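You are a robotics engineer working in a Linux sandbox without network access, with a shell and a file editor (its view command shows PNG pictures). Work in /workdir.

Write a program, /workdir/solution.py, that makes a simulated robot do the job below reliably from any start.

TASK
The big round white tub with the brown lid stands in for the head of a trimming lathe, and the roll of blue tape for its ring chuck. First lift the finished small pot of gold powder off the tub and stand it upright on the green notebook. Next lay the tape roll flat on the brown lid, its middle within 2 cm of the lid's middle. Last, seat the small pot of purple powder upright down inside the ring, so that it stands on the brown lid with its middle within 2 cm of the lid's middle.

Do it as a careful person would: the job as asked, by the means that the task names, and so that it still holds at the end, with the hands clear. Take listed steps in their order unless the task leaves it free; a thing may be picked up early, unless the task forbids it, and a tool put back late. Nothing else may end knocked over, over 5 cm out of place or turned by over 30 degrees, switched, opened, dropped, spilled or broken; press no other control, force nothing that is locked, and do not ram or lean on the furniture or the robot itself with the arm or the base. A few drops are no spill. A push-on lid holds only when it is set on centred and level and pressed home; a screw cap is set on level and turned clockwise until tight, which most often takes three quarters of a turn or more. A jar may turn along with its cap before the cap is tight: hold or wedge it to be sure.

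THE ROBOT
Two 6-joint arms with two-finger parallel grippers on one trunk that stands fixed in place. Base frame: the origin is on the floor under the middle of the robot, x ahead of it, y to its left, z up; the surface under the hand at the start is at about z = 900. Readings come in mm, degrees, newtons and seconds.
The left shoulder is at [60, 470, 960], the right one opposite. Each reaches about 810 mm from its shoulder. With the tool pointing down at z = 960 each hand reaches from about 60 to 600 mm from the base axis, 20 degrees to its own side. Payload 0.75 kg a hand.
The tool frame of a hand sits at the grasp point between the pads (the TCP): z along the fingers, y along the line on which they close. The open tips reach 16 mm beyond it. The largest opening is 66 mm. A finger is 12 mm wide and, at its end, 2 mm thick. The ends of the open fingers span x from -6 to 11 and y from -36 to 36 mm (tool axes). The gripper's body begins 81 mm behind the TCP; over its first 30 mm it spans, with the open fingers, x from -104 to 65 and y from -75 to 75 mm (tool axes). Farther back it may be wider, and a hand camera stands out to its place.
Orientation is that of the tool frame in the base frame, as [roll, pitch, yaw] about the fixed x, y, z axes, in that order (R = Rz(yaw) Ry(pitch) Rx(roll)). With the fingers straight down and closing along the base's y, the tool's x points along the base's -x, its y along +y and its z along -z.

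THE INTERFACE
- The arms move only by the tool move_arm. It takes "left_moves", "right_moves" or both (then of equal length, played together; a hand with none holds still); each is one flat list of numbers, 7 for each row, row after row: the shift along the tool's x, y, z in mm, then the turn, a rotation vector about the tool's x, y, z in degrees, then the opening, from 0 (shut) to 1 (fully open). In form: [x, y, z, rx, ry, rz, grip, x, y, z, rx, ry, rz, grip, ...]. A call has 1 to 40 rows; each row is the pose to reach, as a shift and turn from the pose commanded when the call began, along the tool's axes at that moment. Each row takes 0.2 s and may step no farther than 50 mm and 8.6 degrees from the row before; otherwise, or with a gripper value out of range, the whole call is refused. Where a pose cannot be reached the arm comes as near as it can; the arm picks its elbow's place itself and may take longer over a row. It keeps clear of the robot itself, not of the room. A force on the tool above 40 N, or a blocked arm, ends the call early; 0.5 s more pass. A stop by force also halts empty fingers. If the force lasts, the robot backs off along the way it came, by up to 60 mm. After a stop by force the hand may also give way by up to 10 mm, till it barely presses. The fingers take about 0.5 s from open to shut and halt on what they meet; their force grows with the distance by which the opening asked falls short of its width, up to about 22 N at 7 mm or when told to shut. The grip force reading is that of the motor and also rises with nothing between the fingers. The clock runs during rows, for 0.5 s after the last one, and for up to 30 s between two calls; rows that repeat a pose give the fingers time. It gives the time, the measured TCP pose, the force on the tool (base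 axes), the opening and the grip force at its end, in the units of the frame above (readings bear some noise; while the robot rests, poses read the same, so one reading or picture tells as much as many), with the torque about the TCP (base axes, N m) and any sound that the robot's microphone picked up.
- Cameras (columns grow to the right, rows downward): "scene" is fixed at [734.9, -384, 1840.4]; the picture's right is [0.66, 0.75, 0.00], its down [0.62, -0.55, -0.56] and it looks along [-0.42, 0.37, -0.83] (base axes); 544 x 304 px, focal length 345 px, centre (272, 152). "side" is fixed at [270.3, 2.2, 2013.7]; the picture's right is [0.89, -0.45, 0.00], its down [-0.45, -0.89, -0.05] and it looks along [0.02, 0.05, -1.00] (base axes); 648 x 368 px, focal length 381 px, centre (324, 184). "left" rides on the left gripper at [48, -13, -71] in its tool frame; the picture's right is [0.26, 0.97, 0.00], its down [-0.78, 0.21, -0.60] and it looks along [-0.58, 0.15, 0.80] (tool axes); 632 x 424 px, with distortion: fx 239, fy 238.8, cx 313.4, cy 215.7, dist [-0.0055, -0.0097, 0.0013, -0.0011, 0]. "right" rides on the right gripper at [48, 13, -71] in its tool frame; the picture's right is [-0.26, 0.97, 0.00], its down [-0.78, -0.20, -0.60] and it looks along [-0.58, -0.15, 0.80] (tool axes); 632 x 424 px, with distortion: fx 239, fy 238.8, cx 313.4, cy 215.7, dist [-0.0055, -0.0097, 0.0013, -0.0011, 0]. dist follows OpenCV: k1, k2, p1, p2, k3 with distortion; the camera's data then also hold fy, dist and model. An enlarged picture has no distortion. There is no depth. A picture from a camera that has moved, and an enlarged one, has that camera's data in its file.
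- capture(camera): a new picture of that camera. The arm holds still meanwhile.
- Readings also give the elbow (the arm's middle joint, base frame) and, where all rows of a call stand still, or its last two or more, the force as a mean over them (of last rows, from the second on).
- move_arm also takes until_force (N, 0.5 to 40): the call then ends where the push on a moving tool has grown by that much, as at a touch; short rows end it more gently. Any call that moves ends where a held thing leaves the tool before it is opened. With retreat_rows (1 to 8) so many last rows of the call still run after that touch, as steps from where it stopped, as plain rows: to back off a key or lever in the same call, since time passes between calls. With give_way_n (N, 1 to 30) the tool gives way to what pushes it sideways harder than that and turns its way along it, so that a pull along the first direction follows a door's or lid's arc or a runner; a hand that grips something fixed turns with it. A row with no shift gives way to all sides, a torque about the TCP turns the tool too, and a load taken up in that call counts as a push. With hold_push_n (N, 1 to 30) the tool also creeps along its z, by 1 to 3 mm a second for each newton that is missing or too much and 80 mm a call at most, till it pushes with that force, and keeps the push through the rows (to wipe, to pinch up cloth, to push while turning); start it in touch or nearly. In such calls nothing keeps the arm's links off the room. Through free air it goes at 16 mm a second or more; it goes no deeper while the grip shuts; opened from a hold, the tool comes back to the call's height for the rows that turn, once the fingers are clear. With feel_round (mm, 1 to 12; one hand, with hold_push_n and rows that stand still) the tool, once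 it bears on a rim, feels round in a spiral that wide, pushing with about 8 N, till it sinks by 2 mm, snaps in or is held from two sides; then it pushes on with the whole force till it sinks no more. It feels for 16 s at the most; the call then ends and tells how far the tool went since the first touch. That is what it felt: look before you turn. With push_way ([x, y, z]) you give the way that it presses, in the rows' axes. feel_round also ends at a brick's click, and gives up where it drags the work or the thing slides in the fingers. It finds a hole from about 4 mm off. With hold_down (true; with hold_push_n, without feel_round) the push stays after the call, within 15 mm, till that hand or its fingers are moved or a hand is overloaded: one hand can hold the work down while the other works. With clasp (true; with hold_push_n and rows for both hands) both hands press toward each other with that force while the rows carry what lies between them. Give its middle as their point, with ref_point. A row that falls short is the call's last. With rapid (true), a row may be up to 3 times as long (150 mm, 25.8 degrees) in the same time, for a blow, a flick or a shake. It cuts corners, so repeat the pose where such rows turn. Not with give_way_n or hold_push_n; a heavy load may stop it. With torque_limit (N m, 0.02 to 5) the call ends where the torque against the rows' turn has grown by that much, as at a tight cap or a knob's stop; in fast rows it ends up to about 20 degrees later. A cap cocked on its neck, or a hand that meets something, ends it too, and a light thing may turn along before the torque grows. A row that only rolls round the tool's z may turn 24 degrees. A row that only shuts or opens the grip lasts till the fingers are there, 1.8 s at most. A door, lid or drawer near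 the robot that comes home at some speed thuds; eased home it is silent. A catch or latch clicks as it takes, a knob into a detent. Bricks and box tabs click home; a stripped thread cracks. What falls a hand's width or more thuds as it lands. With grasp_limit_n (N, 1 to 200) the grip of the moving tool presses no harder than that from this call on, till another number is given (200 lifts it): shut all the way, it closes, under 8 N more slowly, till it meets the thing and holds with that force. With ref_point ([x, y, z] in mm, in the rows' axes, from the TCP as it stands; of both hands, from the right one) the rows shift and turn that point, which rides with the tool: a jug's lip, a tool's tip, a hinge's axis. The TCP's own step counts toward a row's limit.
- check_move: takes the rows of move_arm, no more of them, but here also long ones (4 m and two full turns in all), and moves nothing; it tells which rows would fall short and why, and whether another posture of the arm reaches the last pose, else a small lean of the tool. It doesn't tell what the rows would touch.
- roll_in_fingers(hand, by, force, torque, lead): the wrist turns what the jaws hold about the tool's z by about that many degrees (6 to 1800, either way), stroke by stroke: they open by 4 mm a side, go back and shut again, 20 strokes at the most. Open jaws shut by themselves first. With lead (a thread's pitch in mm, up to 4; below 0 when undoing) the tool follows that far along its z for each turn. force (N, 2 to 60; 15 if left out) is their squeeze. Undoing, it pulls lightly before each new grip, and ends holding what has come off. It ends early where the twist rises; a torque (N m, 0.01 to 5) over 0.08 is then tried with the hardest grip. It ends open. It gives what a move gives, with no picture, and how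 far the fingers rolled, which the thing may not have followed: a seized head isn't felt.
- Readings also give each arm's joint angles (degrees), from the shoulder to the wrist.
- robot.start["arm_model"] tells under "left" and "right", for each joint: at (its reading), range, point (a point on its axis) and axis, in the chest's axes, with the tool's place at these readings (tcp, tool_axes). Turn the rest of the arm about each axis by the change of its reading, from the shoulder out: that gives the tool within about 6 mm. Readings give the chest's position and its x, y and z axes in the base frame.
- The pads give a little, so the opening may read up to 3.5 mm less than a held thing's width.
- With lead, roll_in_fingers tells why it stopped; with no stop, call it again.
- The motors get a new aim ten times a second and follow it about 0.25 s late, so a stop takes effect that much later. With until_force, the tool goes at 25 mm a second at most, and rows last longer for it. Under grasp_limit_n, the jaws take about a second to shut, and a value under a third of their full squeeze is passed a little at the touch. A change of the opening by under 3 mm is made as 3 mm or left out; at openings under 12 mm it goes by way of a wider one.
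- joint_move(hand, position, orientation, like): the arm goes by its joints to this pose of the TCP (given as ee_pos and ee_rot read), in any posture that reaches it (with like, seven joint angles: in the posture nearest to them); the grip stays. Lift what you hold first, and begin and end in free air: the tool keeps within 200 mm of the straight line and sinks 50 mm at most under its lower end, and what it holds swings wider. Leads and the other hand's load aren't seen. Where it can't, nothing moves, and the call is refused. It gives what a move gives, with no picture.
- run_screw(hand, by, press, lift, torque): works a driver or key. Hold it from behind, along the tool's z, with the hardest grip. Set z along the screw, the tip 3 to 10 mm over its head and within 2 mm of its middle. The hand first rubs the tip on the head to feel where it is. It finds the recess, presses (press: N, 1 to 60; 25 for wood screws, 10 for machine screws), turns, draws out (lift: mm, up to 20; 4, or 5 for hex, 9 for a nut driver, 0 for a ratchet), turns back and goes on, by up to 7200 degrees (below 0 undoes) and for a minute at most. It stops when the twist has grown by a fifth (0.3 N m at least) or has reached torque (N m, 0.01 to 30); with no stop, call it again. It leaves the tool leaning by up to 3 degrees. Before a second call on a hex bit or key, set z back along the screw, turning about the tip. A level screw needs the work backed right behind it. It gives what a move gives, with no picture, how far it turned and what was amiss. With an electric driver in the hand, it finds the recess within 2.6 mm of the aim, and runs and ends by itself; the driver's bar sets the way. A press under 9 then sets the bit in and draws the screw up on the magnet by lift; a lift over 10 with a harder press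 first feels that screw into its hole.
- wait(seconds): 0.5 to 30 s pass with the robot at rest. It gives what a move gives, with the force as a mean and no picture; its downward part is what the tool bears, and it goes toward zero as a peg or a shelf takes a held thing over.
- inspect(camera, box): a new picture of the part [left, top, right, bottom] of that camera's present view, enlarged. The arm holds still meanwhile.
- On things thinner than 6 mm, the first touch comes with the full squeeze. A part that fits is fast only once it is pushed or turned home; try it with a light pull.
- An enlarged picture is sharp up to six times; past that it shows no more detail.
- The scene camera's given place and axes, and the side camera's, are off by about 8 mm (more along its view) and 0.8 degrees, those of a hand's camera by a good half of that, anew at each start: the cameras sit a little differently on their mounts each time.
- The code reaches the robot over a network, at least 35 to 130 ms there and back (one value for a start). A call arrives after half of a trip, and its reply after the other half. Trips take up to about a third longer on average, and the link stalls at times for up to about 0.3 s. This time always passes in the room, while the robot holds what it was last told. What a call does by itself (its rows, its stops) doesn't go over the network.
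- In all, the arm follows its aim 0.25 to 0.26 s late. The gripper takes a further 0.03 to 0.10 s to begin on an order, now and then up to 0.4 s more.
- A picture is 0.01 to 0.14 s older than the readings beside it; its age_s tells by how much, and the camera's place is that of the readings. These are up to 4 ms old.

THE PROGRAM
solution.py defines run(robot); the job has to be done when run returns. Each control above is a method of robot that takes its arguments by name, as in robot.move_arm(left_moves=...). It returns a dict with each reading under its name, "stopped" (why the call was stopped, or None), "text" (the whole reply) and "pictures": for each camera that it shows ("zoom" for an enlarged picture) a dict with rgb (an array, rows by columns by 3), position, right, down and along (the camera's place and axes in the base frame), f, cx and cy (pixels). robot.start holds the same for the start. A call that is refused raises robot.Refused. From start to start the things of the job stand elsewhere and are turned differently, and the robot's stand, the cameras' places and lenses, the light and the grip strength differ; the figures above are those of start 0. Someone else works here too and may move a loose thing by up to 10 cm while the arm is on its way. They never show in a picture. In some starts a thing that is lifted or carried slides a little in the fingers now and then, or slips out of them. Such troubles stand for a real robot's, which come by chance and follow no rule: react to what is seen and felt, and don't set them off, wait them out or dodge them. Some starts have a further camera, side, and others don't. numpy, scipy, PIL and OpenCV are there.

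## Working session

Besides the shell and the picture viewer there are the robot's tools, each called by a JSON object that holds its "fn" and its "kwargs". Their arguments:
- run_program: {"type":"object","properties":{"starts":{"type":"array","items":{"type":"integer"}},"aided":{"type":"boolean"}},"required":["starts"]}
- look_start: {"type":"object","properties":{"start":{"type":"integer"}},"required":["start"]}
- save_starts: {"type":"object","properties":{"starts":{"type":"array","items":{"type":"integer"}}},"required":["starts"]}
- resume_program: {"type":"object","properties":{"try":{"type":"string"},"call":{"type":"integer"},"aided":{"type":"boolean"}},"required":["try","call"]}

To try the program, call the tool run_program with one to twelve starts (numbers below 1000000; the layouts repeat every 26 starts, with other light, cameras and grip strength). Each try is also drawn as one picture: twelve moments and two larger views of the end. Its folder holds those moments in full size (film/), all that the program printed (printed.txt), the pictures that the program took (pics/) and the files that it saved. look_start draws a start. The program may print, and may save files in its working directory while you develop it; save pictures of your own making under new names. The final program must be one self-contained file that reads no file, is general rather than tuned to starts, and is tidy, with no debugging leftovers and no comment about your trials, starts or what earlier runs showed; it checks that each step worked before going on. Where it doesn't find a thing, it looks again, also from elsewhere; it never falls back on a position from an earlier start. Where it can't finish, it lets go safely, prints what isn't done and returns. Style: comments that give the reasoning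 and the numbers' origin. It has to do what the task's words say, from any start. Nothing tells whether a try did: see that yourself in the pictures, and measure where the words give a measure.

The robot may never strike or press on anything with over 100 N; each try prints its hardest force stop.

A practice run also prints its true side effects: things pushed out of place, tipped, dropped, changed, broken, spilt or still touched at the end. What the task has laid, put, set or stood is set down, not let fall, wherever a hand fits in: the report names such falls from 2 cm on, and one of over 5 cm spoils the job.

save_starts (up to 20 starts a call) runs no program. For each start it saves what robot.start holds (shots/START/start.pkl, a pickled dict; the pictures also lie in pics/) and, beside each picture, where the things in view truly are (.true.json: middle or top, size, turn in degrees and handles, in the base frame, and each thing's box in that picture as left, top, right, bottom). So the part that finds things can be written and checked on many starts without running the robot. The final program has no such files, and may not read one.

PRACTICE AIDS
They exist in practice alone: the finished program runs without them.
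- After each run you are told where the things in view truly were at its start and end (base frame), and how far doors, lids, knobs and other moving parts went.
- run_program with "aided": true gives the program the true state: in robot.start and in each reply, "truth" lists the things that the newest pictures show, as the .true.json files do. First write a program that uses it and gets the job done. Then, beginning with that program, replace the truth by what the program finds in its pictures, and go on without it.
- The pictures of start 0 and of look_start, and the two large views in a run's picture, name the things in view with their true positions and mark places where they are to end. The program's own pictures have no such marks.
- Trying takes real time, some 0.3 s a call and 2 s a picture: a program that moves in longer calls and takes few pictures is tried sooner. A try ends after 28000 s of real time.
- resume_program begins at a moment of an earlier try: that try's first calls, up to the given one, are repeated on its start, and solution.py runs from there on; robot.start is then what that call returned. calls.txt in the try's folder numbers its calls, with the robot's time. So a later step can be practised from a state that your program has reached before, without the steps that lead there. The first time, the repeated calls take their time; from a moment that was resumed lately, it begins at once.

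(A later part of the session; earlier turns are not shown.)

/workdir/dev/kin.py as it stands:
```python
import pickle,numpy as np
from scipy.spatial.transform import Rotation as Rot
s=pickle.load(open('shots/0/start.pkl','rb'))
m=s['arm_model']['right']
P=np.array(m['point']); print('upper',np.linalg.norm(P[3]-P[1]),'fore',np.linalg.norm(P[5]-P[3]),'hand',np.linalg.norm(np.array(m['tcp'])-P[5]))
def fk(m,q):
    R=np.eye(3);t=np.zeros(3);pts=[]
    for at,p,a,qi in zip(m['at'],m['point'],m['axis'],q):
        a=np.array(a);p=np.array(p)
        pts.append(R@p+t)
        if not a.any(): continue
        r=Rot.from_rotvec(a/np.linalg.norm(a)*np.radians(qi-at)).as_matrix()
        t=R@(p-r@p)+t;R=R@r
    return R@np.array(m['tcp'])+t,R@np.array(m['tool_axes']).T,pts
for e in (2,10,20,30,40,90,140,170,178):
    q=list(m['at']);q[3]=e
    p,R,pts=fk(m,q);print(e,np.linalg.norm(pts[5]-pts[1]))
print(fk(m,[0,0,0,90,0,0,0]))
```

```bash
cd /workdir; ls runs/003_start0 runs/003_start0/*/; cat runs/003_start0/printed.txt | head -40; cat runs/003_start0/calls.txt | cut -c1-200 | head -8
cat > dev/m.py <<'E'
import sys,cv2,numpy as np
# montage: out ncols scale files...
out=sys.argv[1];n=int(sys.argv[2]);sc=float(sys.argv[3])
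ims=[]
for f in sys.argv[4:]:
    im=cv2.imread(f); im=cv2.resize(im,None,fx=sc,fy=sc,interpolation=cv2.INTER_AREA if sc<1 else cv2.INTER_CUBIC)
    t=f.split('/'); cv2.putText(im,(t[1][:14]+' ' if t[0]=='runs' else '')+t[-1][:-4],(3,14),0,0.45,(0,255,255),1); ims.append(im)
h=max(i.shape[0] for i in ims);w=max(i.shape[1] for i in ims)
M=np.zeros((h*((len(ims)+n-1)//n),w*n,3),np.uint8)
for k,im in enumerate(ims): M[k//n*h:k//n*h+im.shape[0],k%n*w:k%n*w+im.shape[1]]=im
cv2.imwrite(out,M)
E
python3 dev/m.py /tmp/m.png 3 0.8 runs/003_start0/pics/*.png
```

```text
runs/003_start0:
calls.txt
film
film.png
pics
printed.txt
solution.py

runs/003_start0/film/:
00_0s.png
01_0s.png
02_5s.png
03_5s.png
04_5s.png
05_10s.png
06_10s.png
07_16s.png
08_16s.png
09_16s.png
10_20s.png
11_20s.png

runs/003_start0/pics/:
000_left.json
000_left.png
000_right.json
000_right.png
000_scene.json
000_scene.png
000_side.json
000_side.png
003_right.json
003_right.png
007_right.json
007_right.png
009_right.json
009_right.png
010_zoom.json
010_zoom.png
017_right.json
017_right.png
020_right.json
020_right.png
022_right.json
022_right.png
023_zoom.json
023_zoom.png
<class 'list'> {'name': 'small mica jar', 'centre': [460.0, 50.0, 1030.0], 'size': [48.0, 48.0, 41.0], 'yaw': -90.0, 'tilt': 0, 'foot_top_z': [1010.0, 1051.0]}
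right go [ 386.8  -45.1 1145. ] err [ 3.4 -1.6 -5.1] [-1.2  0.1 -0.3] F [-8.0, -11.2, -5.5] q [52.3, 11.0, 0.0, 69.1, -0.6, 60.9, 0.0] None 65.9 [] 4.0
clock: 4.0
left_ee_pos: [283.4, 213.0, 1138.1]
left_ee_rot: [179.5, -0.4, 179.9]
left_wrist_force: [-1.1, 2.4, -2.7]
left_torque: [-0.13, 0.0, 0.0]
left_opening: 65.9
left_grip_force: 0.1
left_joint angles: [49.0, -1.3, 0.0, 76.6, 0.0, 105.4, 48.9]
left_elbow: [94.1, 430.0, 1260.9]
right_ee_pos: [390.2, -46.7, 1139.9]
right_ee_rot: [-179.2, 39.0, -127.4]
right_wrist_force: [-8.0, -11.2, -5.5]
right_torque: [-0.34, 0.18, -0.02]
right_opening: 65.9
right_grip_force: 0.0
right_joint angles: [52.3, 11.0, 0.0, 69.1, -0.6, 60.9, 0.0]
right_elbow: [131.1, -379.0, 1243.0]
right joints allow a turn about the tool's z of: [170.0, -170.0]
chest position: [-0.1, 0.1, 959.9]
chest axes: [[1.0, 0.0, 0.0], [0.0, 1.0, 0.0], [0.0, 0.0, 1.0]]
right go [ 386.8  -45.1 1145. ] err [ 0.8  3.3 -3.4] [-0.2 -0.1  0.2] F [3.7, 6.3, 6.0] q [52.6, 11.0, 0.0, 69.1, -0.1, 60.1, -0.1] None 65.9 [] 5.0
taken
dict_keys(['stopped', 'text', 'taken', 'truth', 'pictures'])
right go [ 432.6   14.3 1098.6] err [-6.  -2.5  4.8] [ 0.1 -0.3  0.3] F [-14.0, -18.6, -9.7] q [52.7, 24.9, 0.0, 55.8, -0.1, 59.1, -0.1] None 65.9 [] 6.4
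right go [ 432.6   14.3 1098.6] err [-1.6  0.7  0.6] [ 0.3 -0.1 -0. ] F [-16.2, -18.0, -10.4] q [52.6, 26.1, 0.0, 54.6, 0.0, 59.0, 0.2] None 65.9 [] 7.4
right go [ 442.4   27.1 1079.5] err [ 0.9  0.8 -1.6] [-0.3  0.3 -0.1] F [-16.3, -18.8, -9.3] q [52.4, 30.7, 0.0, 50.9, 0.1, 58.9, 0.0] None 65.9 [] 8.4
2.53 times; it has an f, cx and cy of its own
{'position': array([ 734.9, -384. , 1840.4]), 'right': array([0.6585, 0.7526, 0.    ]), 'down': array([ 0.6246, -0.5465, -0.5578]), 'along': array([-0.4198,  0.3673, -0.8299]), 'f': 874.8, 'cx': 137.7, 'cy': 81.1, 'age_s': 0.102, 'rgb': (304, 544, 3)}
right go [ 386.8  -45.1 1145. ] err [  5.2   6.  -13.9] [-0.9  0.7 -0. ] F [12.8, 15.9, 6.7] q [52.4, 12.3, 0.0, 68.9, 0.0, 60.0, 0.0] None 65.9 [] 10.1
right go [ 386.8  -45.1 1145. ] err [-0.1 -2.   2.7] [ 0.3 -0.1  0.2] F [6.4, 8.3, 3.0] q [46.1, 12.2, 0.0, 66.4, 18.5, 65.4, 61.2] None 65.9 [] 13.1
right go [ 386.8  -45.1 1145. ] err [-3.4 -5.   7.4] [ -9.1 -12.8  25.7] F [-5.7, -10.2, -9.8] q [56.1, 7.0, 0.0, 74.6, -12.1, 55.1, 175.1] None 65.9 [] 16.4
right go [ 386.8  -45.1 1145. ] err [-3.1 -5.   9.2] [ -8.7 -12.7  25.4] F [-7.0, -11.5, -9.8] q [56.1, 7.0, 0.0, 74.3, -12.1, 55.2, 175.5] None 65.9 [] 17.2
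right go [ 422.    25.9 1098.6] err [-36.8 -75.9  59.1] [ -8.2 -12.5  25.3] F [-10.1, -14.1, -11.0] q [55.8, 7.2, 0.0, 73.5, -11.4, 55.6, 175.2] None 65.9 [] 18.0
right go [ 422.    25.9 1098.6] err [-35.1 -74.7  57.2] [ -8.3 -12.   25.1] F [-10.2, -13.5, -10.3] q [55.6, 7.9, 0.0, 72.7, -11.1, 56.1, 175.2] None 65.9 [] 18.8
right go [ 435.6   34.5 1079.5] err [-47.1 -82.7  74.7] [ -8.  -11.5  24.8] F [-9.3, -12.4, -8.0] q [55.4, 8.2, 0.0, 72.4, -10.8, 56.2, 175.5] None 65.9 [] 19.6
1 4.0 s move_arm
2 5.0 s move_arm
3 5.0 s capture
4 6.4 s move_arm
5 7.4 s move_arm
6 7.4 s capture
7 8.4 s move_arm
8 8.5 s capture
```

View /tmp/m.png

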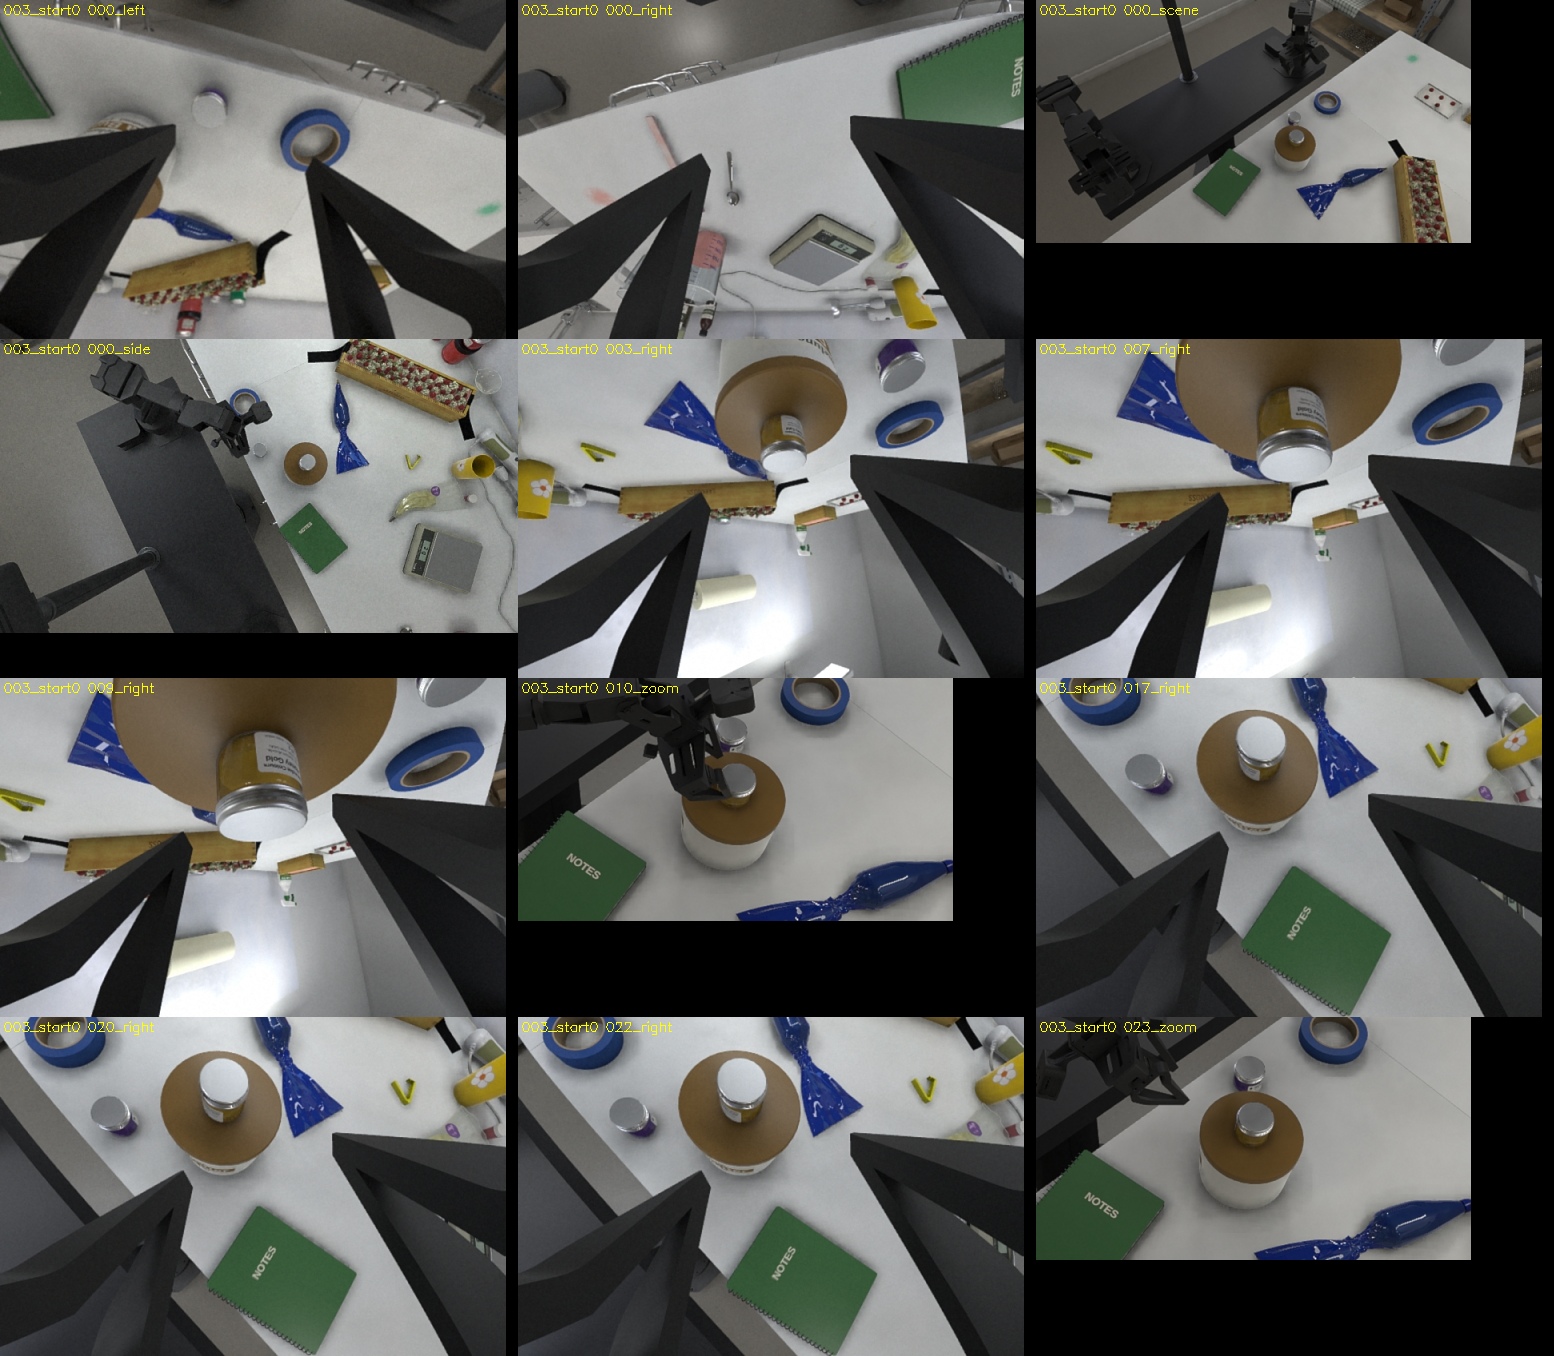

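```bash
cd /workdir; cat > solution.py <<'E'
import numpy as np, pickle
from scipy.spatial.transform import Rotation as Rot
SH={'left':np.array([60,470,960.]),'right':np.array([60,-470,960.])}
SG={'left':1,'right':-1}
Z=np.array([0,0,1.])
LOG=[]
def rmat(rpy): return Rot.from_euler('xyz',rpy,degrees=True).as_matrix()
def tool(az,lean,roll=180):
    return Rot.from_euler('ZY',[az,-lean],degrees=True).as_matrix()@np.diag([-1,1,-1.])@Rot.from_euler('z',roll,degrees=True).as_matrix()
class Arm:
    def __init__(s,robot,h):
        s.r=robot; s.h=h; s.last=robot.start; s.cp,s.cR=s.pose(); s.g=1; s.off=20*SG[h]
    def pose(s): return np.array(s.last[s.h+'_ee_pos']),rmat(s.last[s.h+'_ee_rot'])
    def az(s,p): d=p-SH[s.h]; return np.degrees(np.arctan2(d[1],d[0]))
    def R(s,p,lean): return tool(s.az(p)+s.off,lean)
    def play(s,poses,tag='',hold=1,step=25,**kw):
        rows=[];p0,R0=s.cp,s.cR
        for p,R in poses:
            w=Rot.from_matrix(R0.T@R).as_rotvec()
            n=int(max(1,np.ceil(np.linalg.norm(p-p0)/step),np.ceil(np.degrees(np.linalg.norm(w))/7)))
            rows+=[(p0+(p-p0)*k/n,R0@Rot.from_rotvec(w*k/n).as_matrix()) for k in range(1,n+1)]
            p0,R0=p,R
        rows+=[rows[-1]]*hold
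        for i in range(0,len(rows),20):
            ch=rows[i:i+20]
            fl=[float(v) for p,R in ch for v in [*(s.cR.T@(p-s.cp)),*Rot.from_matrix(s.cR.T@R).as_rotvec(degrees=True),s.g]]
            s.last=s.r.move_arm(**{s.h+'_moves':fl},**kw)
            s.cp,s.cR=ch[-1]
            p1,R1=s.pose()
            LOG.append(dict(kind='move',tag=tag,h=s.h,cp=s.cp,cR=s.cR,reply={k:v for k,v in s.last.items() if k!='pictures'}))
            if s.last['stopped']: print('STOP',s.last['text'][:400]); s.cp,s.cR=p1,R1; break
    def go(s,p,R,tag='',n=5,tol=1.0,**kw):
        p=np.array(p,float)
        p1,R1=s.pose()
        s.play([(p+(s.cp-p1)*(np.linalg.norm(p-p1)<40)+Z*4*(np.linalg.norm(p-p1)>=40),R)],tag,**kw)
        k=0
        for k in range(n):
            p1,R1=s.pose()
            if np.linalg.norm(p-p1)<tol: break
            s.play([(s.cp+p-p1,R)],tag+'+',hold=0)
        p1,R1=s.pose()
        print(s.h,tag,np.round(p,1),k,'err',np.round(p1-p,1),'lag',np.round(p1-s.cp,1),'F',s.last[s.h+'_wrist_force'],'q',s.last[s.h+'_joint angles'],s.last[s.h+'_opening'],s.last['clock'])
    def grip(s,g,**kw):
        s.g=g; s.play([(s.cp,s.cR)],'grip',hold=2,**kw); print('grip',g,s.last[s.h+'_opening'],s.last[s.h+'_grip_force'])
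    def snap(s,tag):
        r=s.r.capture(camera=s.h)
        LOG.append(dict(kind='pic',tag=tag,h=s.h,pic=r['pictures'][s.h],truth=r.get('truth'),reply={k:v for k,v in s.last.items() if k!='pictures'}))
        return r
    def ready(s):
        p=SH[s.h]+[260,-SG[s.h]*110,190]
        a=s.az(p)+s.off
        s.play([(p,tool(a,25,0))]+[(p,tool(a,25+5*k,SG[s.h]*ROLL*60*k)) for k in (1,2,3)],'ready')
        print(s.last[s.h+'_joint angles'])
ROLL=-1
def find(T,name,top=None):
    c=[np.array(t['centre']) for t in T if t['name']==name]
    if top is not None: c=sorted(c,key=lambda v:v[2])[::-1 if top else 1]
    return c[0]
def lean_for(a,p):
    for l in range(32,60):
        if np.linalg.norm(p-a.R(p,l)[:,2]*200-SH[a.h])<584: return l
def run(robot):
    try: job(robot)
    finally: pickle.dump(dict(log=LOG,start=robot.start),open('log.pkl','wb'))
def job(robot):
    T=robot.start['truth']
    L,Rr=Arm(robot,'left'),Arm(robot,'right')
    L.ready(); Rr.ready()
    tub=find(T,'shea butter tub');nb=find(T,'notebook');tape=find(T,'masking tape');pur=find(T,'jar lid',False);gold=find(T,'jar lid',True)
    a=Rr; l=lean_for(a,gold+Z*20); R=a.R(gold,l); g=gold-R[:,2]*3; print('lean',l)
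    for d in (130,80,40,0):
        a.go(g-R[:,2]*d,R,f'gold{d}'); a.snap(f'gold{d}')
    a.grip(0); a.snap('goldheld')
    a.go(g+Z*20,R,'lift',n=1); a.snap('goldlift')
    q=np.array([nb[0],nb[1],913+37.]);R=a.R(q,l);q=q-R[:,2]*3
    a.go(q+Z*120,R,'nb120',n=0); a.snap('nb120')
    for d in (30,10,5,0,-3):
        a.go(q+Z*d,R,f'nb{d}',n=3 if d>0 else 0); a.snap(f'nb{d}')
    a.grip(1); a.snap('goldfree')
    a.go(q-R[:,2]*80+Z*20,R,'back',n=0); a.snap('goldback')
    p=SH[a.h]+[260,0,190]; a.go(p,a.R(p,40),'home',n=0)
    a=L; top=np.array([tub[0],tub[1],1024.]); l=lean_for(a,top+Z*20); print('lean',l)
    R=a.R(tape,l); side=R[:,1]*np.sign(R[:,1]@(tape-tub)); sg=np.sign(side@R[:,1])
    g=np.array([tape[0],tape[1],919.])+side*47
    a.go(g-R[:,2]*60+Z*130,R,'tapehi',n=0); a.snap('tapehi')
    a.g=0.7
    for d in (90,45,0):
        a.go(g+Z*d,R,f'tape{d}'); a.snap(f'tape{d}')
    a.grip(0); a.snap('tapeheld')
    a.go(g+Z*140,R,'lift',n=0); a.snap('tapelift')
    R=a.R(top,l); q=np.array([tub[0],tub[1],1029.])+sg*R[:,1]*47
    for d in (25,10,5,0,-3):
        a.go(q+Z*d,R,f'lid{d}',n=3 if d>0 else 0); a.snap(f'lid{d}')
    a.grip(0.5); a.snap('tapefree')
    a.go(q+Z*30,R,'up',n=0)
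    a.g=1
    a.go(q+Z*50-R[:,2]*70,R,'back',n=0); a.snap('tapeback')
    top=np.array([tub[0],tub[1],1047.]); l=lean_for(a,top+Z*40); print('lean',l)
    R=a.R(pur,l); g=pur-R[:,2]*3
    a.go(g-R[:,2]*60+Z*130,R,'purhi',n=0); a.snap('purhi')
    for d in (130,80,40,0):
        a.go(g-R[:,2]*d,R,f'pur{d}'); a.snap(f'pur{d}')
    a.grip(0); a.snap('purheld')
    a.go(g+Z*155,R,'lift',n=0); a.snap('purlift')
    R=a.R(top,l); q=top-R[:,2]*3
    for d in (40,20,10,5,0,-3):
        a.go(q+Z*d,R,f'ring{d}',n=3 if d>0 else 0); a.snap(f'ring{d}')
    a.grip(0.92); a.snap('purfree')
    a.go(q+Z*20-R[:,2]*70,R,'back',n=0); a.snap('purback')
    p=SH[a.h]+[260,0,190]; a.go(p,a.R(p,40),'home',n=0)
E
cat >> dev/kin.py <<'E'
def tool(az,lean,roll=180):
    return Rot.from_euler('ZY',[az,-lean],degrees=True).as_matrix()@np.diag([-1,1,-1.])@Rot.from_euler('z',roll,degrees=True).as_matrix()
from scipy.optimize import least_squares
def ik(m,p,R,q0):
    def f(q):
        a,B,_=fk(m,q); return np.r_[a-p,200*Rot.from_matrix(B@R.T).as_rotvec(),q[2]]
    return least_squares(f,q0).x
for h,sg in (('left',1),('right',-1)):
  m=s['arm_model'][h]
  p=np.array([320,sg*360,190.]); az=-sg*23+20*sg
  for ROLL in (1,-1):
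    q=np.array(m['at'])
    for k in range(7): q=ik(m,p,tool(az,25+2.5*k,sg*ROLL*30*k),q)
    print(h,ROLL,np.round(q))
E
python3 dev/kin.py | tail -4
```

```text
left 1 [  38.  -35.   -0.  113.  -23.   69. -143.]
left -1 [ 38. -35.  -0. 113. -23.  69. 217.]
right 1 [  38.  -35.    0.  113.  -23.   69. -143.]
right -1 [ 38. -35.   0. 113. -23.  69. 217.]
```

```bash
cd /workdir; sed -i 's/^ROLL=-1/ROLL=1/' solution.py
```

```text
(no output)
```

{"fn": "run_program", "kwargs": {"starts": [0], "aided": true}}

```text
start 0: the program ran to its end; ended at 141 s after 160 calls; force stops 0; side effects: masking tape was let fall 3 cm into its place; picture: runs/004_start0/film.png
truly, at the start (base frame, mm): small mica jar middle [460.0, 50.0, 1030.0], turned -90.0 degrees; notebook middle [378.0, -197.0, 906.0], turned 14.0 degrees; masking tape middle [377.0, 348.0, 912.0], turned -137.0 degrees; shea butter tub middle [460.0, 50.0, 955.0], turned -90.0 degrees; small mica jar middle [350.0, 170.0, 920.0], turned 90.0 degrees; jar lid middle [350.0, 170.0, 937.0], turned 90.0 degrees; jar lid middle [460.0, 50.0, 1047.0], turned -90.0 degrees; teaspoon middle [480.0, -620.0, 907.0], turned -15.0 degrees; silicone spatula middle [438.0, -730.0, 904.0], turned -6.0 degrees; tare key middle [662.0, -449.0, 935.0], slid to -0.0 (shut 0.0, open 2.0); blue piping bag middle [663.0, 117.0, 914.0]
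truly, at the end (base frame, mm): small mica jar middle [381.0, -191.0, 933.0], turned -100.0 degrees; notebook middle [378.0, -197.0, 906.0], turned 14.0 degrees; masking tape middle [406.0, 397.0, 912.0], turned 162.0 degrees; shea butter tub middle [460.0, 50.0, 955.0], turned -90.0 degrees; small mica jar middle [467.0, 38.0, 1030.0], turned 98.0 degrees; teaspoon middle [480.0, -620.0, 907.0], turned -15.0 degrees; jar lid middle [381.0, -191.0, 950.0], turned -100.0 degrees; silicone spatula middle [438.0, -730.0, 904.0], turned -6.0 degrees; tare key middle [662.0, -449.0, 935.0], slid to -0.0 (shut 0.0, open 2.0)
truly, parts that move: tare key slides from 0 (shut) to 2 (open) mm: -0 at the start, -0 to -0 on the way, -0 at the end; yellow clip bar turns from 0 (shut) to 60 (open) degrees: 52 at the start, 52 to 52 on the way, 52 at the end; top left unit drawer slides from 0 (shut) to 475 (open) mm: 0 at the start, 0 to 0 on the way, 0 at the end; second left unit drawer slides from 0 (shut) to 475 (open) mm: 0 at the start, 0 to 0 on the way, 0 at the end; left bench cupboard door turns from 0 (shut) to 108 (open) degrees: 0 at the start, 0 to 0 on the way, 0 at the end
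1.3 -12.6] F [-8.3, 9.7, -10.5] q [45.6, 21.8, 0.0, 67.2, -11.7, 62.3, -158.1] 33.1 90.7
left back [ 447.7  108.6 1138.4] 0 err [  5.8  -3.1 -15.7] lag [  5.8  -3.1 -19.7] F [-1.5, 2.4, -10.3] q [47.0, 18.6, 0.0, 57.9, -11.6, 76.0, -159.3] 65.9 92.2
lean 32
left purhi [ 320.   184.6 1120.4] 0 err [ 2.3 -6.2 -1.9] lag [ 2.3 -6.2 -5.9] F [8.1, -11.2, 9.5] q [55.8, -11.0, 0.0, 96.4, -16.7, 68.2, -148.2] 65.9 94.4
left pur130 [ 286.6  200.9 1049.8] 4 err [-0.5  0.6 -0.8] lag [-0.8  0.  -6.8] F [-0.6, -1.1, -5.3] q [59.7, -18.1, 0.0, 116.5, -20.9, 56.7, -138.9] 65.9 99.8
left pur80 [ 310.5  189.3 1007.4] 4 err [-1.   1.8 -2.2] lag [ 0.5  3.  -2.7] F [-5.0, 8.5, -7.1] q [56.6, -12.2, 0.0, 119.9, -22.2, 46.7, -137.8] 65.9 105.0
left pur40 [329.5 180.  973.5] 4 err [-0.5  0.  -1.7] lag [0.8 1.1 0.7] F [-0.4, 2.2, 0.3] q [54.8, -6.4, 0.0, 120.8, -24.5, 39.2, -135.8] 65.9 110.1
left pur0 [348.6 170.7 939.5] 4 err [ 0.7 -0.9 -0.1] lag [-0.3  0.4 -2.2] F [-2.4, 0.4, 0.6] q [52.8, 0.3, 0.0, 119.8, -26.3, 33.9, -134.6] 65.9 115.1
grip 0 49.3 21.7
left lift [ 348.6  170.7 1094.5] 0 err [ -0.3  -2.1 -10.1] lag [ -0.3  -2.1 -14.1] F [0.0, 0.2, -10.4] q [53.2, -6.4, 0.0, 98.0, -16.6, 62.2, -148.6] 49.3 118.7
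left ring40 [ 458.6   50.7 1089.5] 1 err [0.  0.3 0.6] lag [-0.9 -0.6 -3.8] F [-15.6, 19.0, -12.4] q [50.9, 26.5, 0.0, 52.4, -13.6, 72.3, -155.1] 49.3 121.7
left ring20 [ 458.6   50.7 1069.5] 2 err [-0.1  1.4 -5.2] lag [  3.3  -2.9 -19.6] F [4.5, -4.3, -3.1] q [50.8, 26.5, 0.0, 56.9, -13.8, 69.3, -154.2] 49.3 125.2
left ring10 [ 458.6   50.7 1059.5] 2 err [-0.7  0.3 -4. ] lag [  1.5  -3.6 -18.8] F [14.2, -18.0, 6.8] q [50.9, 26.4, 0.0, 58.7, -13.9, 67.7, -153.8] 49.3 128.7
left ring5 [ 458.6   50.7 1054.5] 2 err [-0.2 -0.1  2.5] lag [ -0.2  -2.3 -12.2] F [3.8, -5.6, 1.9] q [50.9, 26.3, 0.0, 58.7, -13.9, 67.4, -153.8] 49.3 132.0
left ring0 [ 458.6   50.7 1049.5] 0 err [ 0.6 -1.4  0.8] lag [  0.5  -3.7 -11.5] F [13.8, -16.8, 7.7] q [50.8, 26.3, 0.0, 60.1, -14.0, 65.9, -153.7] 49.3 133.1
left ring-3 [ 458.6   50.7 1046.5] 0 err [ 0.6 -0.6  2.7] lag [ 1.1 -4.3 -8.8] F [14.5, -20.3, 10.7] q [50.8, 25.9, 0.0, 61.0, -14.1, 65.0, -153.3] 49.3 134.1
grip 0.92 60.5 0.0
left back [ 425.3   67.2 1128.9] 0 err [  3.6  -4.  -17.5] lag [  3.6  -4.  -21.5] F [-1.7, 3.1, -10.3] q [52.8, 22.0, 0.0, 54.8, -14.4, 76.8, -153.6] 60.5 137.1
left home [ 320.  470. 1150.] 0 err [ 1.7 -1.5  4. ] lag [ 1.7 -1.5  0. ] F [6.1, -5.5, 10.7] q [17.7, -38.9, 0.0, 114.2, -24.2, 72.7, -141.8] 60.5 141.4
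```

```bash
cd /workdir; ls runs/004_start0 runs/004_start0/pics | head -60 | tr '\n' ' '; cut -c1-150 runs/004_start0/printed.txt | head -32
cat > dev/lm.py <<'E'
import sys,cv2,numpy as np,pickle,glob
# montage of logged pictures: run ncols scale tags...
run=glob.glob(f'/workdir/runs/{sys.argv[1]}*')[0];n=int(sys.argv[2]);sc=float(sys.argv[3]);tags=sys.argv[4:]
L=pickle.load(open(glob.glob(run+'/**/log.pkl',recursive=True)[0],'rb'))['log']
ims=[]
for e in L:
    if e['kind']=='pic' and (not tags or e['tag'] in tags):
        im=cv2.resize(e['pic']['rgb'][:,:,::-1],None,fx=sc,fy=sc,interpolation=cv2.INTER_AREA if sc<1 else cv2.INTER_CUBIC)
        cv2.putText(im,e['tag'],(3,14),0,0.5,(0,0,255),1); ims.append(im)
h=max(i.shape[0] for i in ims);w=max(i.shape[1] for i in ims)
M=np.zeros((h*((len(ims)+n-1)//n),w*n,3),np.uint8)
for k,im in enumerate(ims): M[k//n*h:k//n*h+im.shape[0],k%n*w:k%n*w+im.shape[1]]=im
cv2.imwrite('/tmp/m.png',M)
E
python3 dev/lm.py 004 4 0.7 gold130 gold40 gold0 goldheld nb120 nb0 tapehi tape45 tape0 tapeheld tapelift lid25 pur130 pur40 pur0 ring40
```

```text
runs/004_start0: calls.txt film film.png log.pkl pics printed.txt solution.py  runs/004_start0/pics: 000_left.json 000_left.png 000_right.json 000_right.png 000_scene.json 000_scene.png 000_side.json 000_side.png 009_right.json 009_right.png 017_right.json 017_right.png 025_right.json 025_right.png 033_right.json 033_right.png 036_right.json 036_right.png 039_right.json 039_right.png 042_right.json 042_right.png 047_right.json 047_right.png 051_right.json 051_right.png 056_right.json 056_right.png 058_right.json 058_right.png 061_right.json 061_right.png 063_right.json 063_right.png 065_right.json 065_right.png 069_left.json 069_left.png 073_left.json 073_left.png 081_left.json 081_left.png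 086_left.json 086_left.png 088_left.json 088_left.png 091_left.json 091_left.png 097_left.json 097_left.png [37.9, -35.2, 0.0, 113.0, -23.0, 69.6, -142.5]
[38.8, -34.6, 0.0, 113.1, -23.8, 69.8, -142.2]
lean 45
right gold130 [ 3.806e+02 -4.000e-01  1.141e+03] 1 err [-0.6  0.2 -0.5] lag [-0.8 -2.1 -3.3] F [-8.8, -18.5, -11.3] q [63.1, 18.0, 0.0, 61.4, -24.4, 6
right gold80 [ 410.5   18.5 1105.7] 4 err [ 0.9  0.3 -1.9] lag [ 1.5  2.8 -9.9] F [0.3, 1.9, 1.0] q [60.8, 24.6, 0.0, 58.1, -23.4, 59.1, -146.9] 65.9 
right gold40 [ 434.3   33.7 1077.4] 4 err [ 1.   0.8 -3.9] lag [  1.2   2.9 -11.5] F [1.3, 1.1, -0.6] q [59.2, 30.5, 0.0, 54.2, -22.7, 56.7, -147.8] 6
right gold0 [ 458.2   48.9 1049.1] 4 err [ 0.5 -0.6 -6.6] lag [  0.5   0.8 -14.4] F [-3.7, -7.0, -4.0] q [57.8, 36.8, 0.0, 49.1, -22.0, 55.3, -148.9] 
grip 0 46.4 21.8
right lift [ 458.2   48.9 1069.1] 0 err [0.3 0.8 4.6] lag [ 1.  -0.8 -0.9] F [-1.4, -3.6, 3.7] q [58.0, 37.6, 0.0, 42.1, -21.2, 60.2, -150.8] 46.4 39.
right nb120 [ 376.  -197.7 1072.1] 0 err [ 3.8  1.8 -8.1] lag [  3.8   1.8 -12.1] F [8.8, 11.7, 2.2] q [50.2, -10.9, 0.0, 112.0, -30.7, 43.6, -135.2] 
right nb30 [ 376.  -197.7  982.1] 2 err [-1.3 -0.2 -2.1] lag [ 1.4 -2.7 -0.1] F [-1.2, -4.4, -0.3] q [50.8, -6.6, 0.0, 125.3, -47.9, 29.0, -113.9] 46.
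right nb10 [ 376.  -197.7  962.1] 1 err [-0.  -0.2  0.6] lag [ 1.9 -1.6  3.6] F [-1.0, 1.8, 6.7] q [50.6, -4.7, 0.0, 127.2, -54.1, 26.2, -107.2] 46.4 
right nb5 [ 376.  -197.7  957.1] 2 err [-2.   0.1 -2.3] lag [-0.6 -1.9  0.2] F [-5.3, -6.9, -0.7] q [50.8, -4.0, 0.0, 128.1, -56.3, 25.5, -104.6] 46.4
right nb0 [ 376.  -197.7  952.1] 0 err [-0.6 -0.5 -0.4] lag [-1.3 -2.4 -0.2] F [-7.2, -5.3, 3.6] q [50.6, -3.5, 0.0, 128.1, -56.7, 25.3, -104.3] 46.4 
right nb-3 [ 376.  -197.7  949.1] 0 err [ 0.3 -0.1  1.1] lag [-1.  -2.4  0.8] F [-6.2, -3.7, 3.3] q [50.6, -3.1, 0.0, 128.0, -57.5, 25.1, -103.6] 46.4
grip 1 65.5 0.0
right back [ 323.1 -217.7 1028.7] 0 err [ 2.  -2.5 -7.5] lag [  2.   -2.5 -11.5] F [3.2, 1.6, -10.6] q [56.7, -18.5, 0.0, 127.5, -39.9, 41.1, -120.9] 
right home [ 320. -470. 1150.] 0 err [0.8 1.1 0.1] lag [ 0.8  1.1 -3.9] F [1.7, 2.4, -7.5] q [18.0, -38.9, 0.0, 114.9, -24.7, 72.7, -141.6] 65.5 59.8
lean 32
left tapehi [ 346.1  395.6 1099.9] 0 err [-3.   0.1  8.5] lag [-3.   0.1  4.5] F [0.8, -1.7, 8.4] q [21.8, -32.3, 0.0, 116.5, -11.6, 65.0, -157.0] 65.
left tape90 [ 377.9  395.  1009. ] 2 err [0.5 0.1 0. ] lag [-0.4  0.   4.1] F [0.8, -1.7, 7.4] q [18.6, -23.8, 0.0, 129.6, -12.9, 43.2, -155.2] 46.1 6
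left tape45 [377.9 395.  964. ] 4 err [-1.   0.7 -0.6] lag [-3.4  1.8 -2.7] F [-8.0, 4.4, -6.7] q [18.6, -20.1, 0.0, 135.6, -15.6, 34.8, -151.7] 46.1 
left tape0 [377.9 395.  919. ] 2 err [ 0.1 -0.3 -0.8] lag [ 1.6 -0.3  3.9] F [3.0, -0.9, 7.8] q [18.7, -14.7, 0.0, 141.3, -23.0, 23.6, -143.3] 46.1 72
grip 0 18.4 22.0
STOP clock: 76.0
left_ee_pos: [376.7, 395.0, 1052.8]
left_ee_rot: [-180.0, -30.8, -0.9]
left_wrist_force: [-2.7, 1.9, -2.7]
left_torque: [-0.17, -0.2, -0.07]
left_opening: 0.0
left_grip_force: 17.2
left_joint angles: [18.9, -24.8, 0.0, 121.1, -11.2, 54.6, -157.9]
```

View /tmp/m.png

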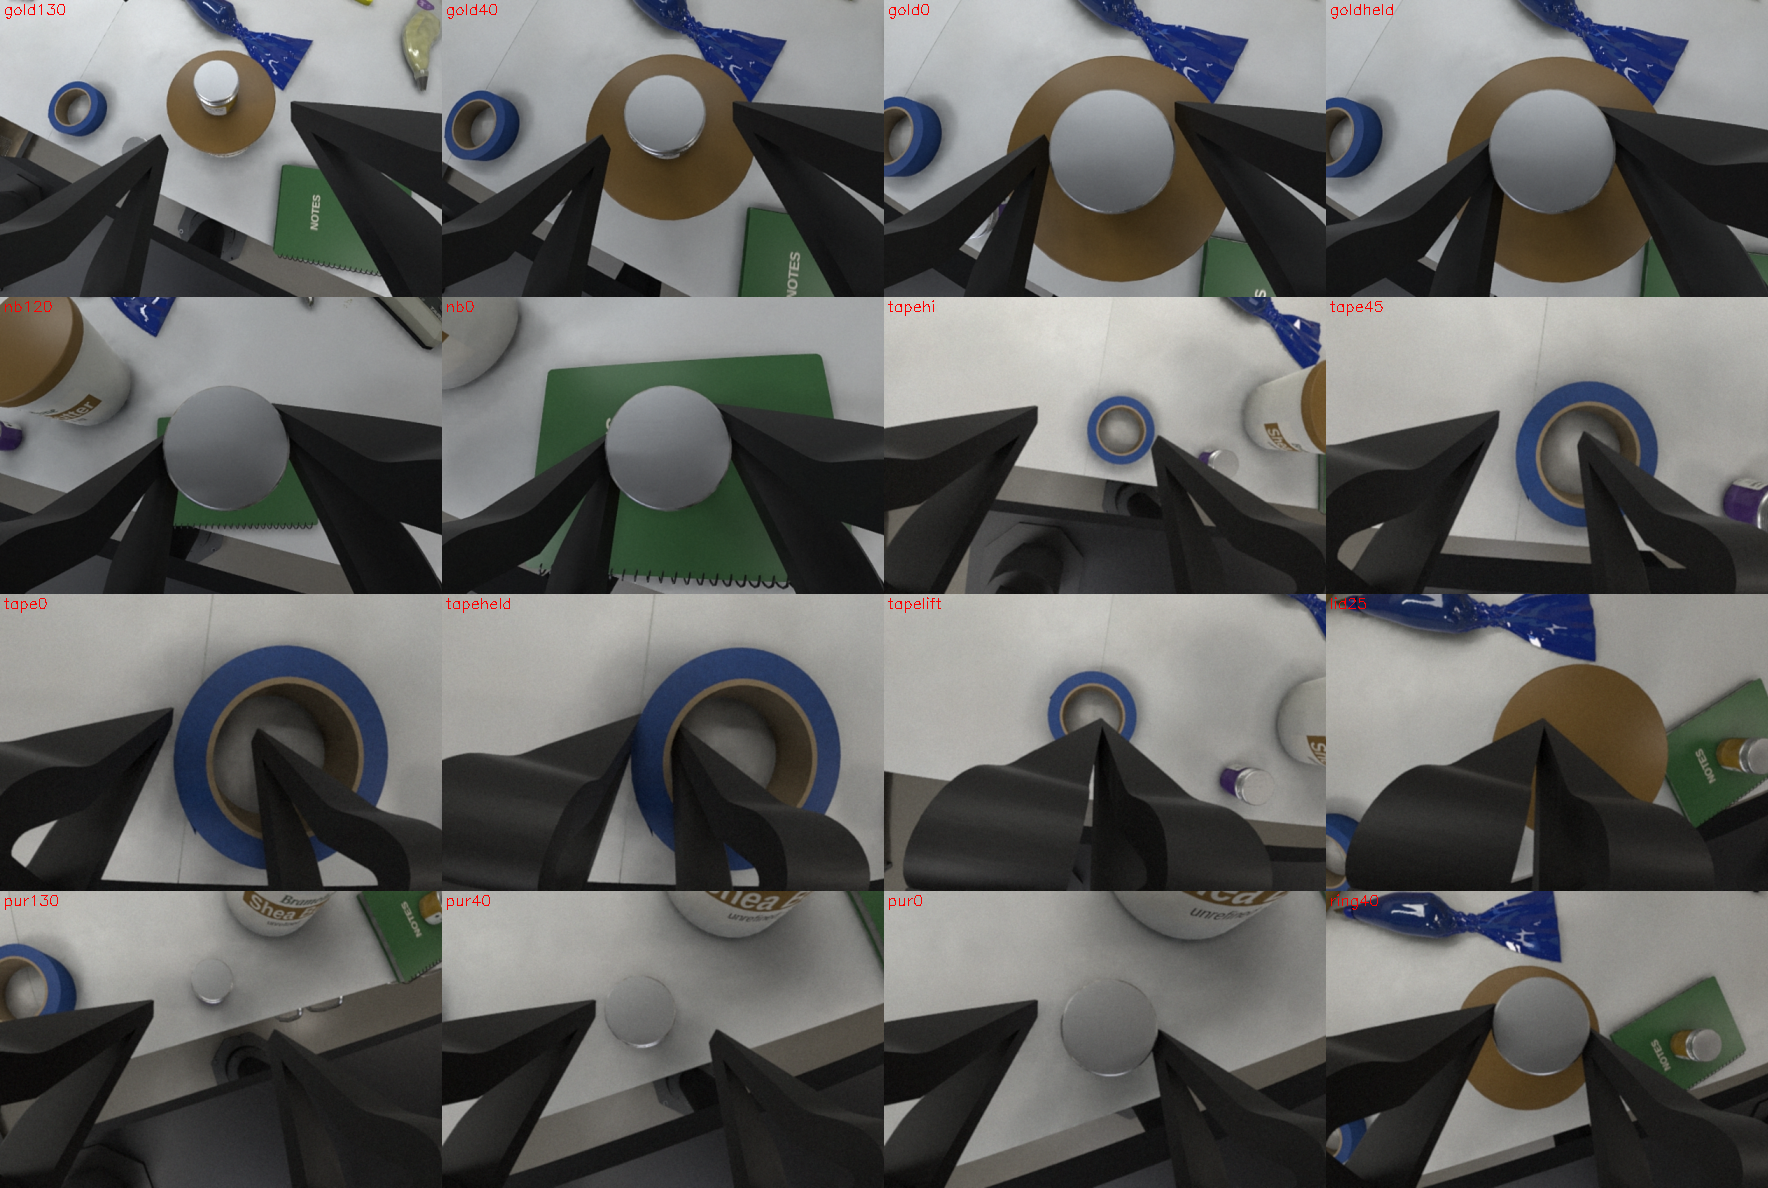

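```bash
cd /workdir; cat > dev/vis0.py <<'E'
import numpy as np, cv2
from scipy.spatial.transform import Rotation as Rot
class View:
    def __init__(s,pic):
        s.c=np.array(pic['position'],float)
        U,_,V=np.linalg.svd(np.array([pic['right'],pic['down'],pic['along']],float)); s.R=U@V
        s.f=np.array([pic['f'],pic.get('fy',pic['f'])]); s.o=np.array([pic['cx'],pic['cy']])-0.5
        s.d=np.array(pic.get('dist',np.zeros(5)),float)
        s.rgb=pic['rgb']
        im=s.rgb.astype(np.float32); L=im.sum(2)
        lo,hi=np.percentile(L,[80,97]); s.white=np.median(im[(L>=lo)&(L<=hi)],0)
        s.im=im/s.white
    def project(s,P):
        q=(np.asarray(P)-s.c)@s.R.T
        z=np.maximum(q[...,2],1e-3); x=q[...,0]/z;y=q[...,1]/z
        r2=np.minimum(x*x+y*y,3); k1,k2,p1,p2,k3=s.d; g=1+r2*(k1+r2*(k2+r2*k3))
        return np.stack([x*g+2*p1*x*y+p2*(r2+2*x*x),y*g+p1*(r2+2*y*y)+2*p2*x*y],-1)*s.f+s.o
    def at(s,uv,im=None):
        uv=np.asarray(uv,np.float32); sh=uv.shape[:-1]
        o=cv2.remap(s.im if im is None else im,uv.reshape(-1,sh[-1],2),None,cv2.INTER_LINEAR,borderValue=np.nan)
        return o.reshape(sh+o.shape[2:])
E
cat > dev/col.py <<'E'
import pickle,json,sys;sys.path.insert(0,'dev')
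from vis0 import *
res={}
for i in range(40):
    s=pickle.load(open(f'shots/{i}/start.pkl','rb'))
    for cam in('scene','side','left','right'):
        v=View(s['pictures'][cam]); T=json.load(open(f'shots/{i}/pics/000_{cam}.true.json'))['things']
        res.setdefault('white',[]).append(v.white)
        for t in T:
            if 'box' not in t: continue
            b=np.clip(t['box'],0,None); im=v.im[b[1]:b[3],b[0]:b[2]].reshape(-1,3)
            if len(im)<50: continue
            S=im.sum(1)
            k={'masking tape':im[:,2]-im[:,0],'blue piping bag':im[:,2]-im[:,0],'notebook':im[:,1]-im[:,0],'shea butter tub':im[:,0]-im[:,2],'small mica jar':(im[:,2]+im[:,0])/2-im[:,1]}.get(t['name'])
            if k is None: continue
            m=k>(0.1 if 'jar' not in t['name'] else 0.07)
            if m.sum()>(30 if 'jar' not in t['name'] else 5): res.setdefault(t['name'],[]).append(np.median(im[m],0))
np.set_printoptions(precision=2,suppress=True)
for k,a in res.items():
    a=np.array(a); c=a/a.sum(1,keepdims=True)
    print(k,len(a),'mean',np.percentile(a.mean(1),[0,10,50,90,100]),'\n r',np.percentile(c[:,0],[0,10,50,90,100]),'g',np.percentile(c[:,1],[0,10,50,90,100]),'b',np.percentile(c[:,2],[0,10,50,90,100]))
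E
python3 dev/col.py; sed -n 32,62p runs/004_start0/printed.txt | grep -i -v "^left_\|^right_" | cut -c1-200 | head -12; python3 dev/lm.py 004 2 1.3 gold80 pur80 pur40 tapeback
```

```text
white 160 mean [138.   150.9  170.83 194.77 225.33] 
 r [0.3  0.32 0.33 0.34 0.36] g [0.33 0.33 0.34 0.34 0.35] b [0.3  0.32 0.33 0.35 0.37]
notebook 154 mean [0.28 0.31 0.36 0.45 0.59] 
 r [0.27 0.27 0.28 0.3  0.32] g [0.38 0.41 0.45 0.45 0.46] b [0.26 0.27 0.28 0.3  0.31]
masking tape 149 mean [0.21 0.34 0.41 0.47 0.51] 
 r [0.17 0.19 0.21 0.24 0.26] g [0.29 0.29 0.3  0.3  0.31] b [0.43 0.46 0.49 0.52 0.54]
shea butter tub 154 mean [0.31 0.35 0.41 0.51 0.58] 
 r [0.37 0.41 0.44 0.46 0.47] g [0.33 0.34 0.35 0.35 0.36] b [0.18 0.19 0.21 0.25 0.29]
small mica jar 98 mean [0.19 0.26 0.34 0.49 0.62] 
 r [0.3  0.31 0.32 0.33 0.35] g [0.21 0.23 0.25 0.29 0.3 ] b [0.36 0.39 0.43 0.46 0.48]
blue piping bag 117 mean [0.26 0.29 0.33 0.41 0.46] 
 r [0.11 0.14 0.19 0.22 0.23] g [0.22 0.23 0.25 0.28 0.29] b [0.48 0.5  0.55 0.63 0.65]
left lift [ 377.9  395.  1059. ] 0 err [-1.2  0.  -6.2] lag [0. 0. 0.] F [-2.7, 1.9, -2.7] q [18.9, -24.8, 0.0, 121.1, -11.2, 54.6, -157.9] 0.0 76.0
left lid25 [ 480.9   92.1 1054. ] 2 err [-0.4 -1.7  0. ] lag [-0.8 -1.9 -2.5] F [-0.7, -1.0, 2.1] q [45.6, 21.9, 0.0, 66.6, -11.5, 61.9, -158.1] 0.0 81.7
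left lid10 [ 480.9   92.1 1039. ] 0 err [ 0.2 -0.6  0.4] lag [-0.6 -2.5 -2.1] F [7.6, -7.9, 6.5] q [45.5, 21.9, 0.0, 69.4, -11.6, 59.3, -157.9] 0.0 82.7
left lid5 [ 480.9   92.1 1034. ] 2 err [ 0.5  0.7 -1.2] lag [ 1.9 -0.7 -6.1] F [1.1, -0.5, -1.0] q [45.3, 21.8, 0.0, 70.6, -11.7, 58.2, -157.6] 0.0 86.0
left lid0 [ 480.9   92.1 1029. ] 0 err [0.3 0.8 2.4] lag [ 2.2  0.1 -3.7] F [9.8, -9.3, 6.7] q [45.3, 21.8, 0.0, 70.9, -11.8, 58.1, -157.4] 0.0 87.0
left lid-3 [ 480.9   92.1 1026. ] 0 err [0.4 0.3 1.4] lag [ 2.6  0.4 -2.3] F [8.1, -7.3, 7.0] q [45.4, 21.8, 0.0, 71.7, -12.0, 57.0, -157.1] 0.0 88.0
grip 0.5 33.1 0.0
left up [ 480.9   92.1 1059. ] 0 err [-1.8  1.3 -9.4] lag [  1.1   1.3 -12.6] F [-8.3, 9.7, -10.5] q [45.6, 21.8, 0.0, 67.2, -11.7, 62.3, -158.1] 33.1 90.7
left back [ 447.7  108.6 1138.4] 0 err [  5.8  -3.1 -15.7] lag [  5.8  -3.1 -19.7] F [-1.5, 2.4, -10.3] q [47.0, 18.6, 0.0, 57.9, -11.6, 76.0, -159.3] 65.9 92.2
lean 32
left purhi [ 320.   184.6 1120.4] 0 err [ 2.3 -6.2 -1.9] lag [ 2.3 -6.2 -5.9] F [8.1, -11.2, 9.5] q [55.8, -11.0, 0.0, 96.4, -16.7, 68.2, -148.2] 65.9 94.4
left pur130 [ 286.6  200.9 1049.8] 4 err [-0.5  0.6 -0.8] lag [-0.8  0.  -6.8] F [-0.6, -1.1, -5.3] q [59.7, -18.1, 0.0, 116.5, -20.9, 56.7, -138.9] 65.9 99.8
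```

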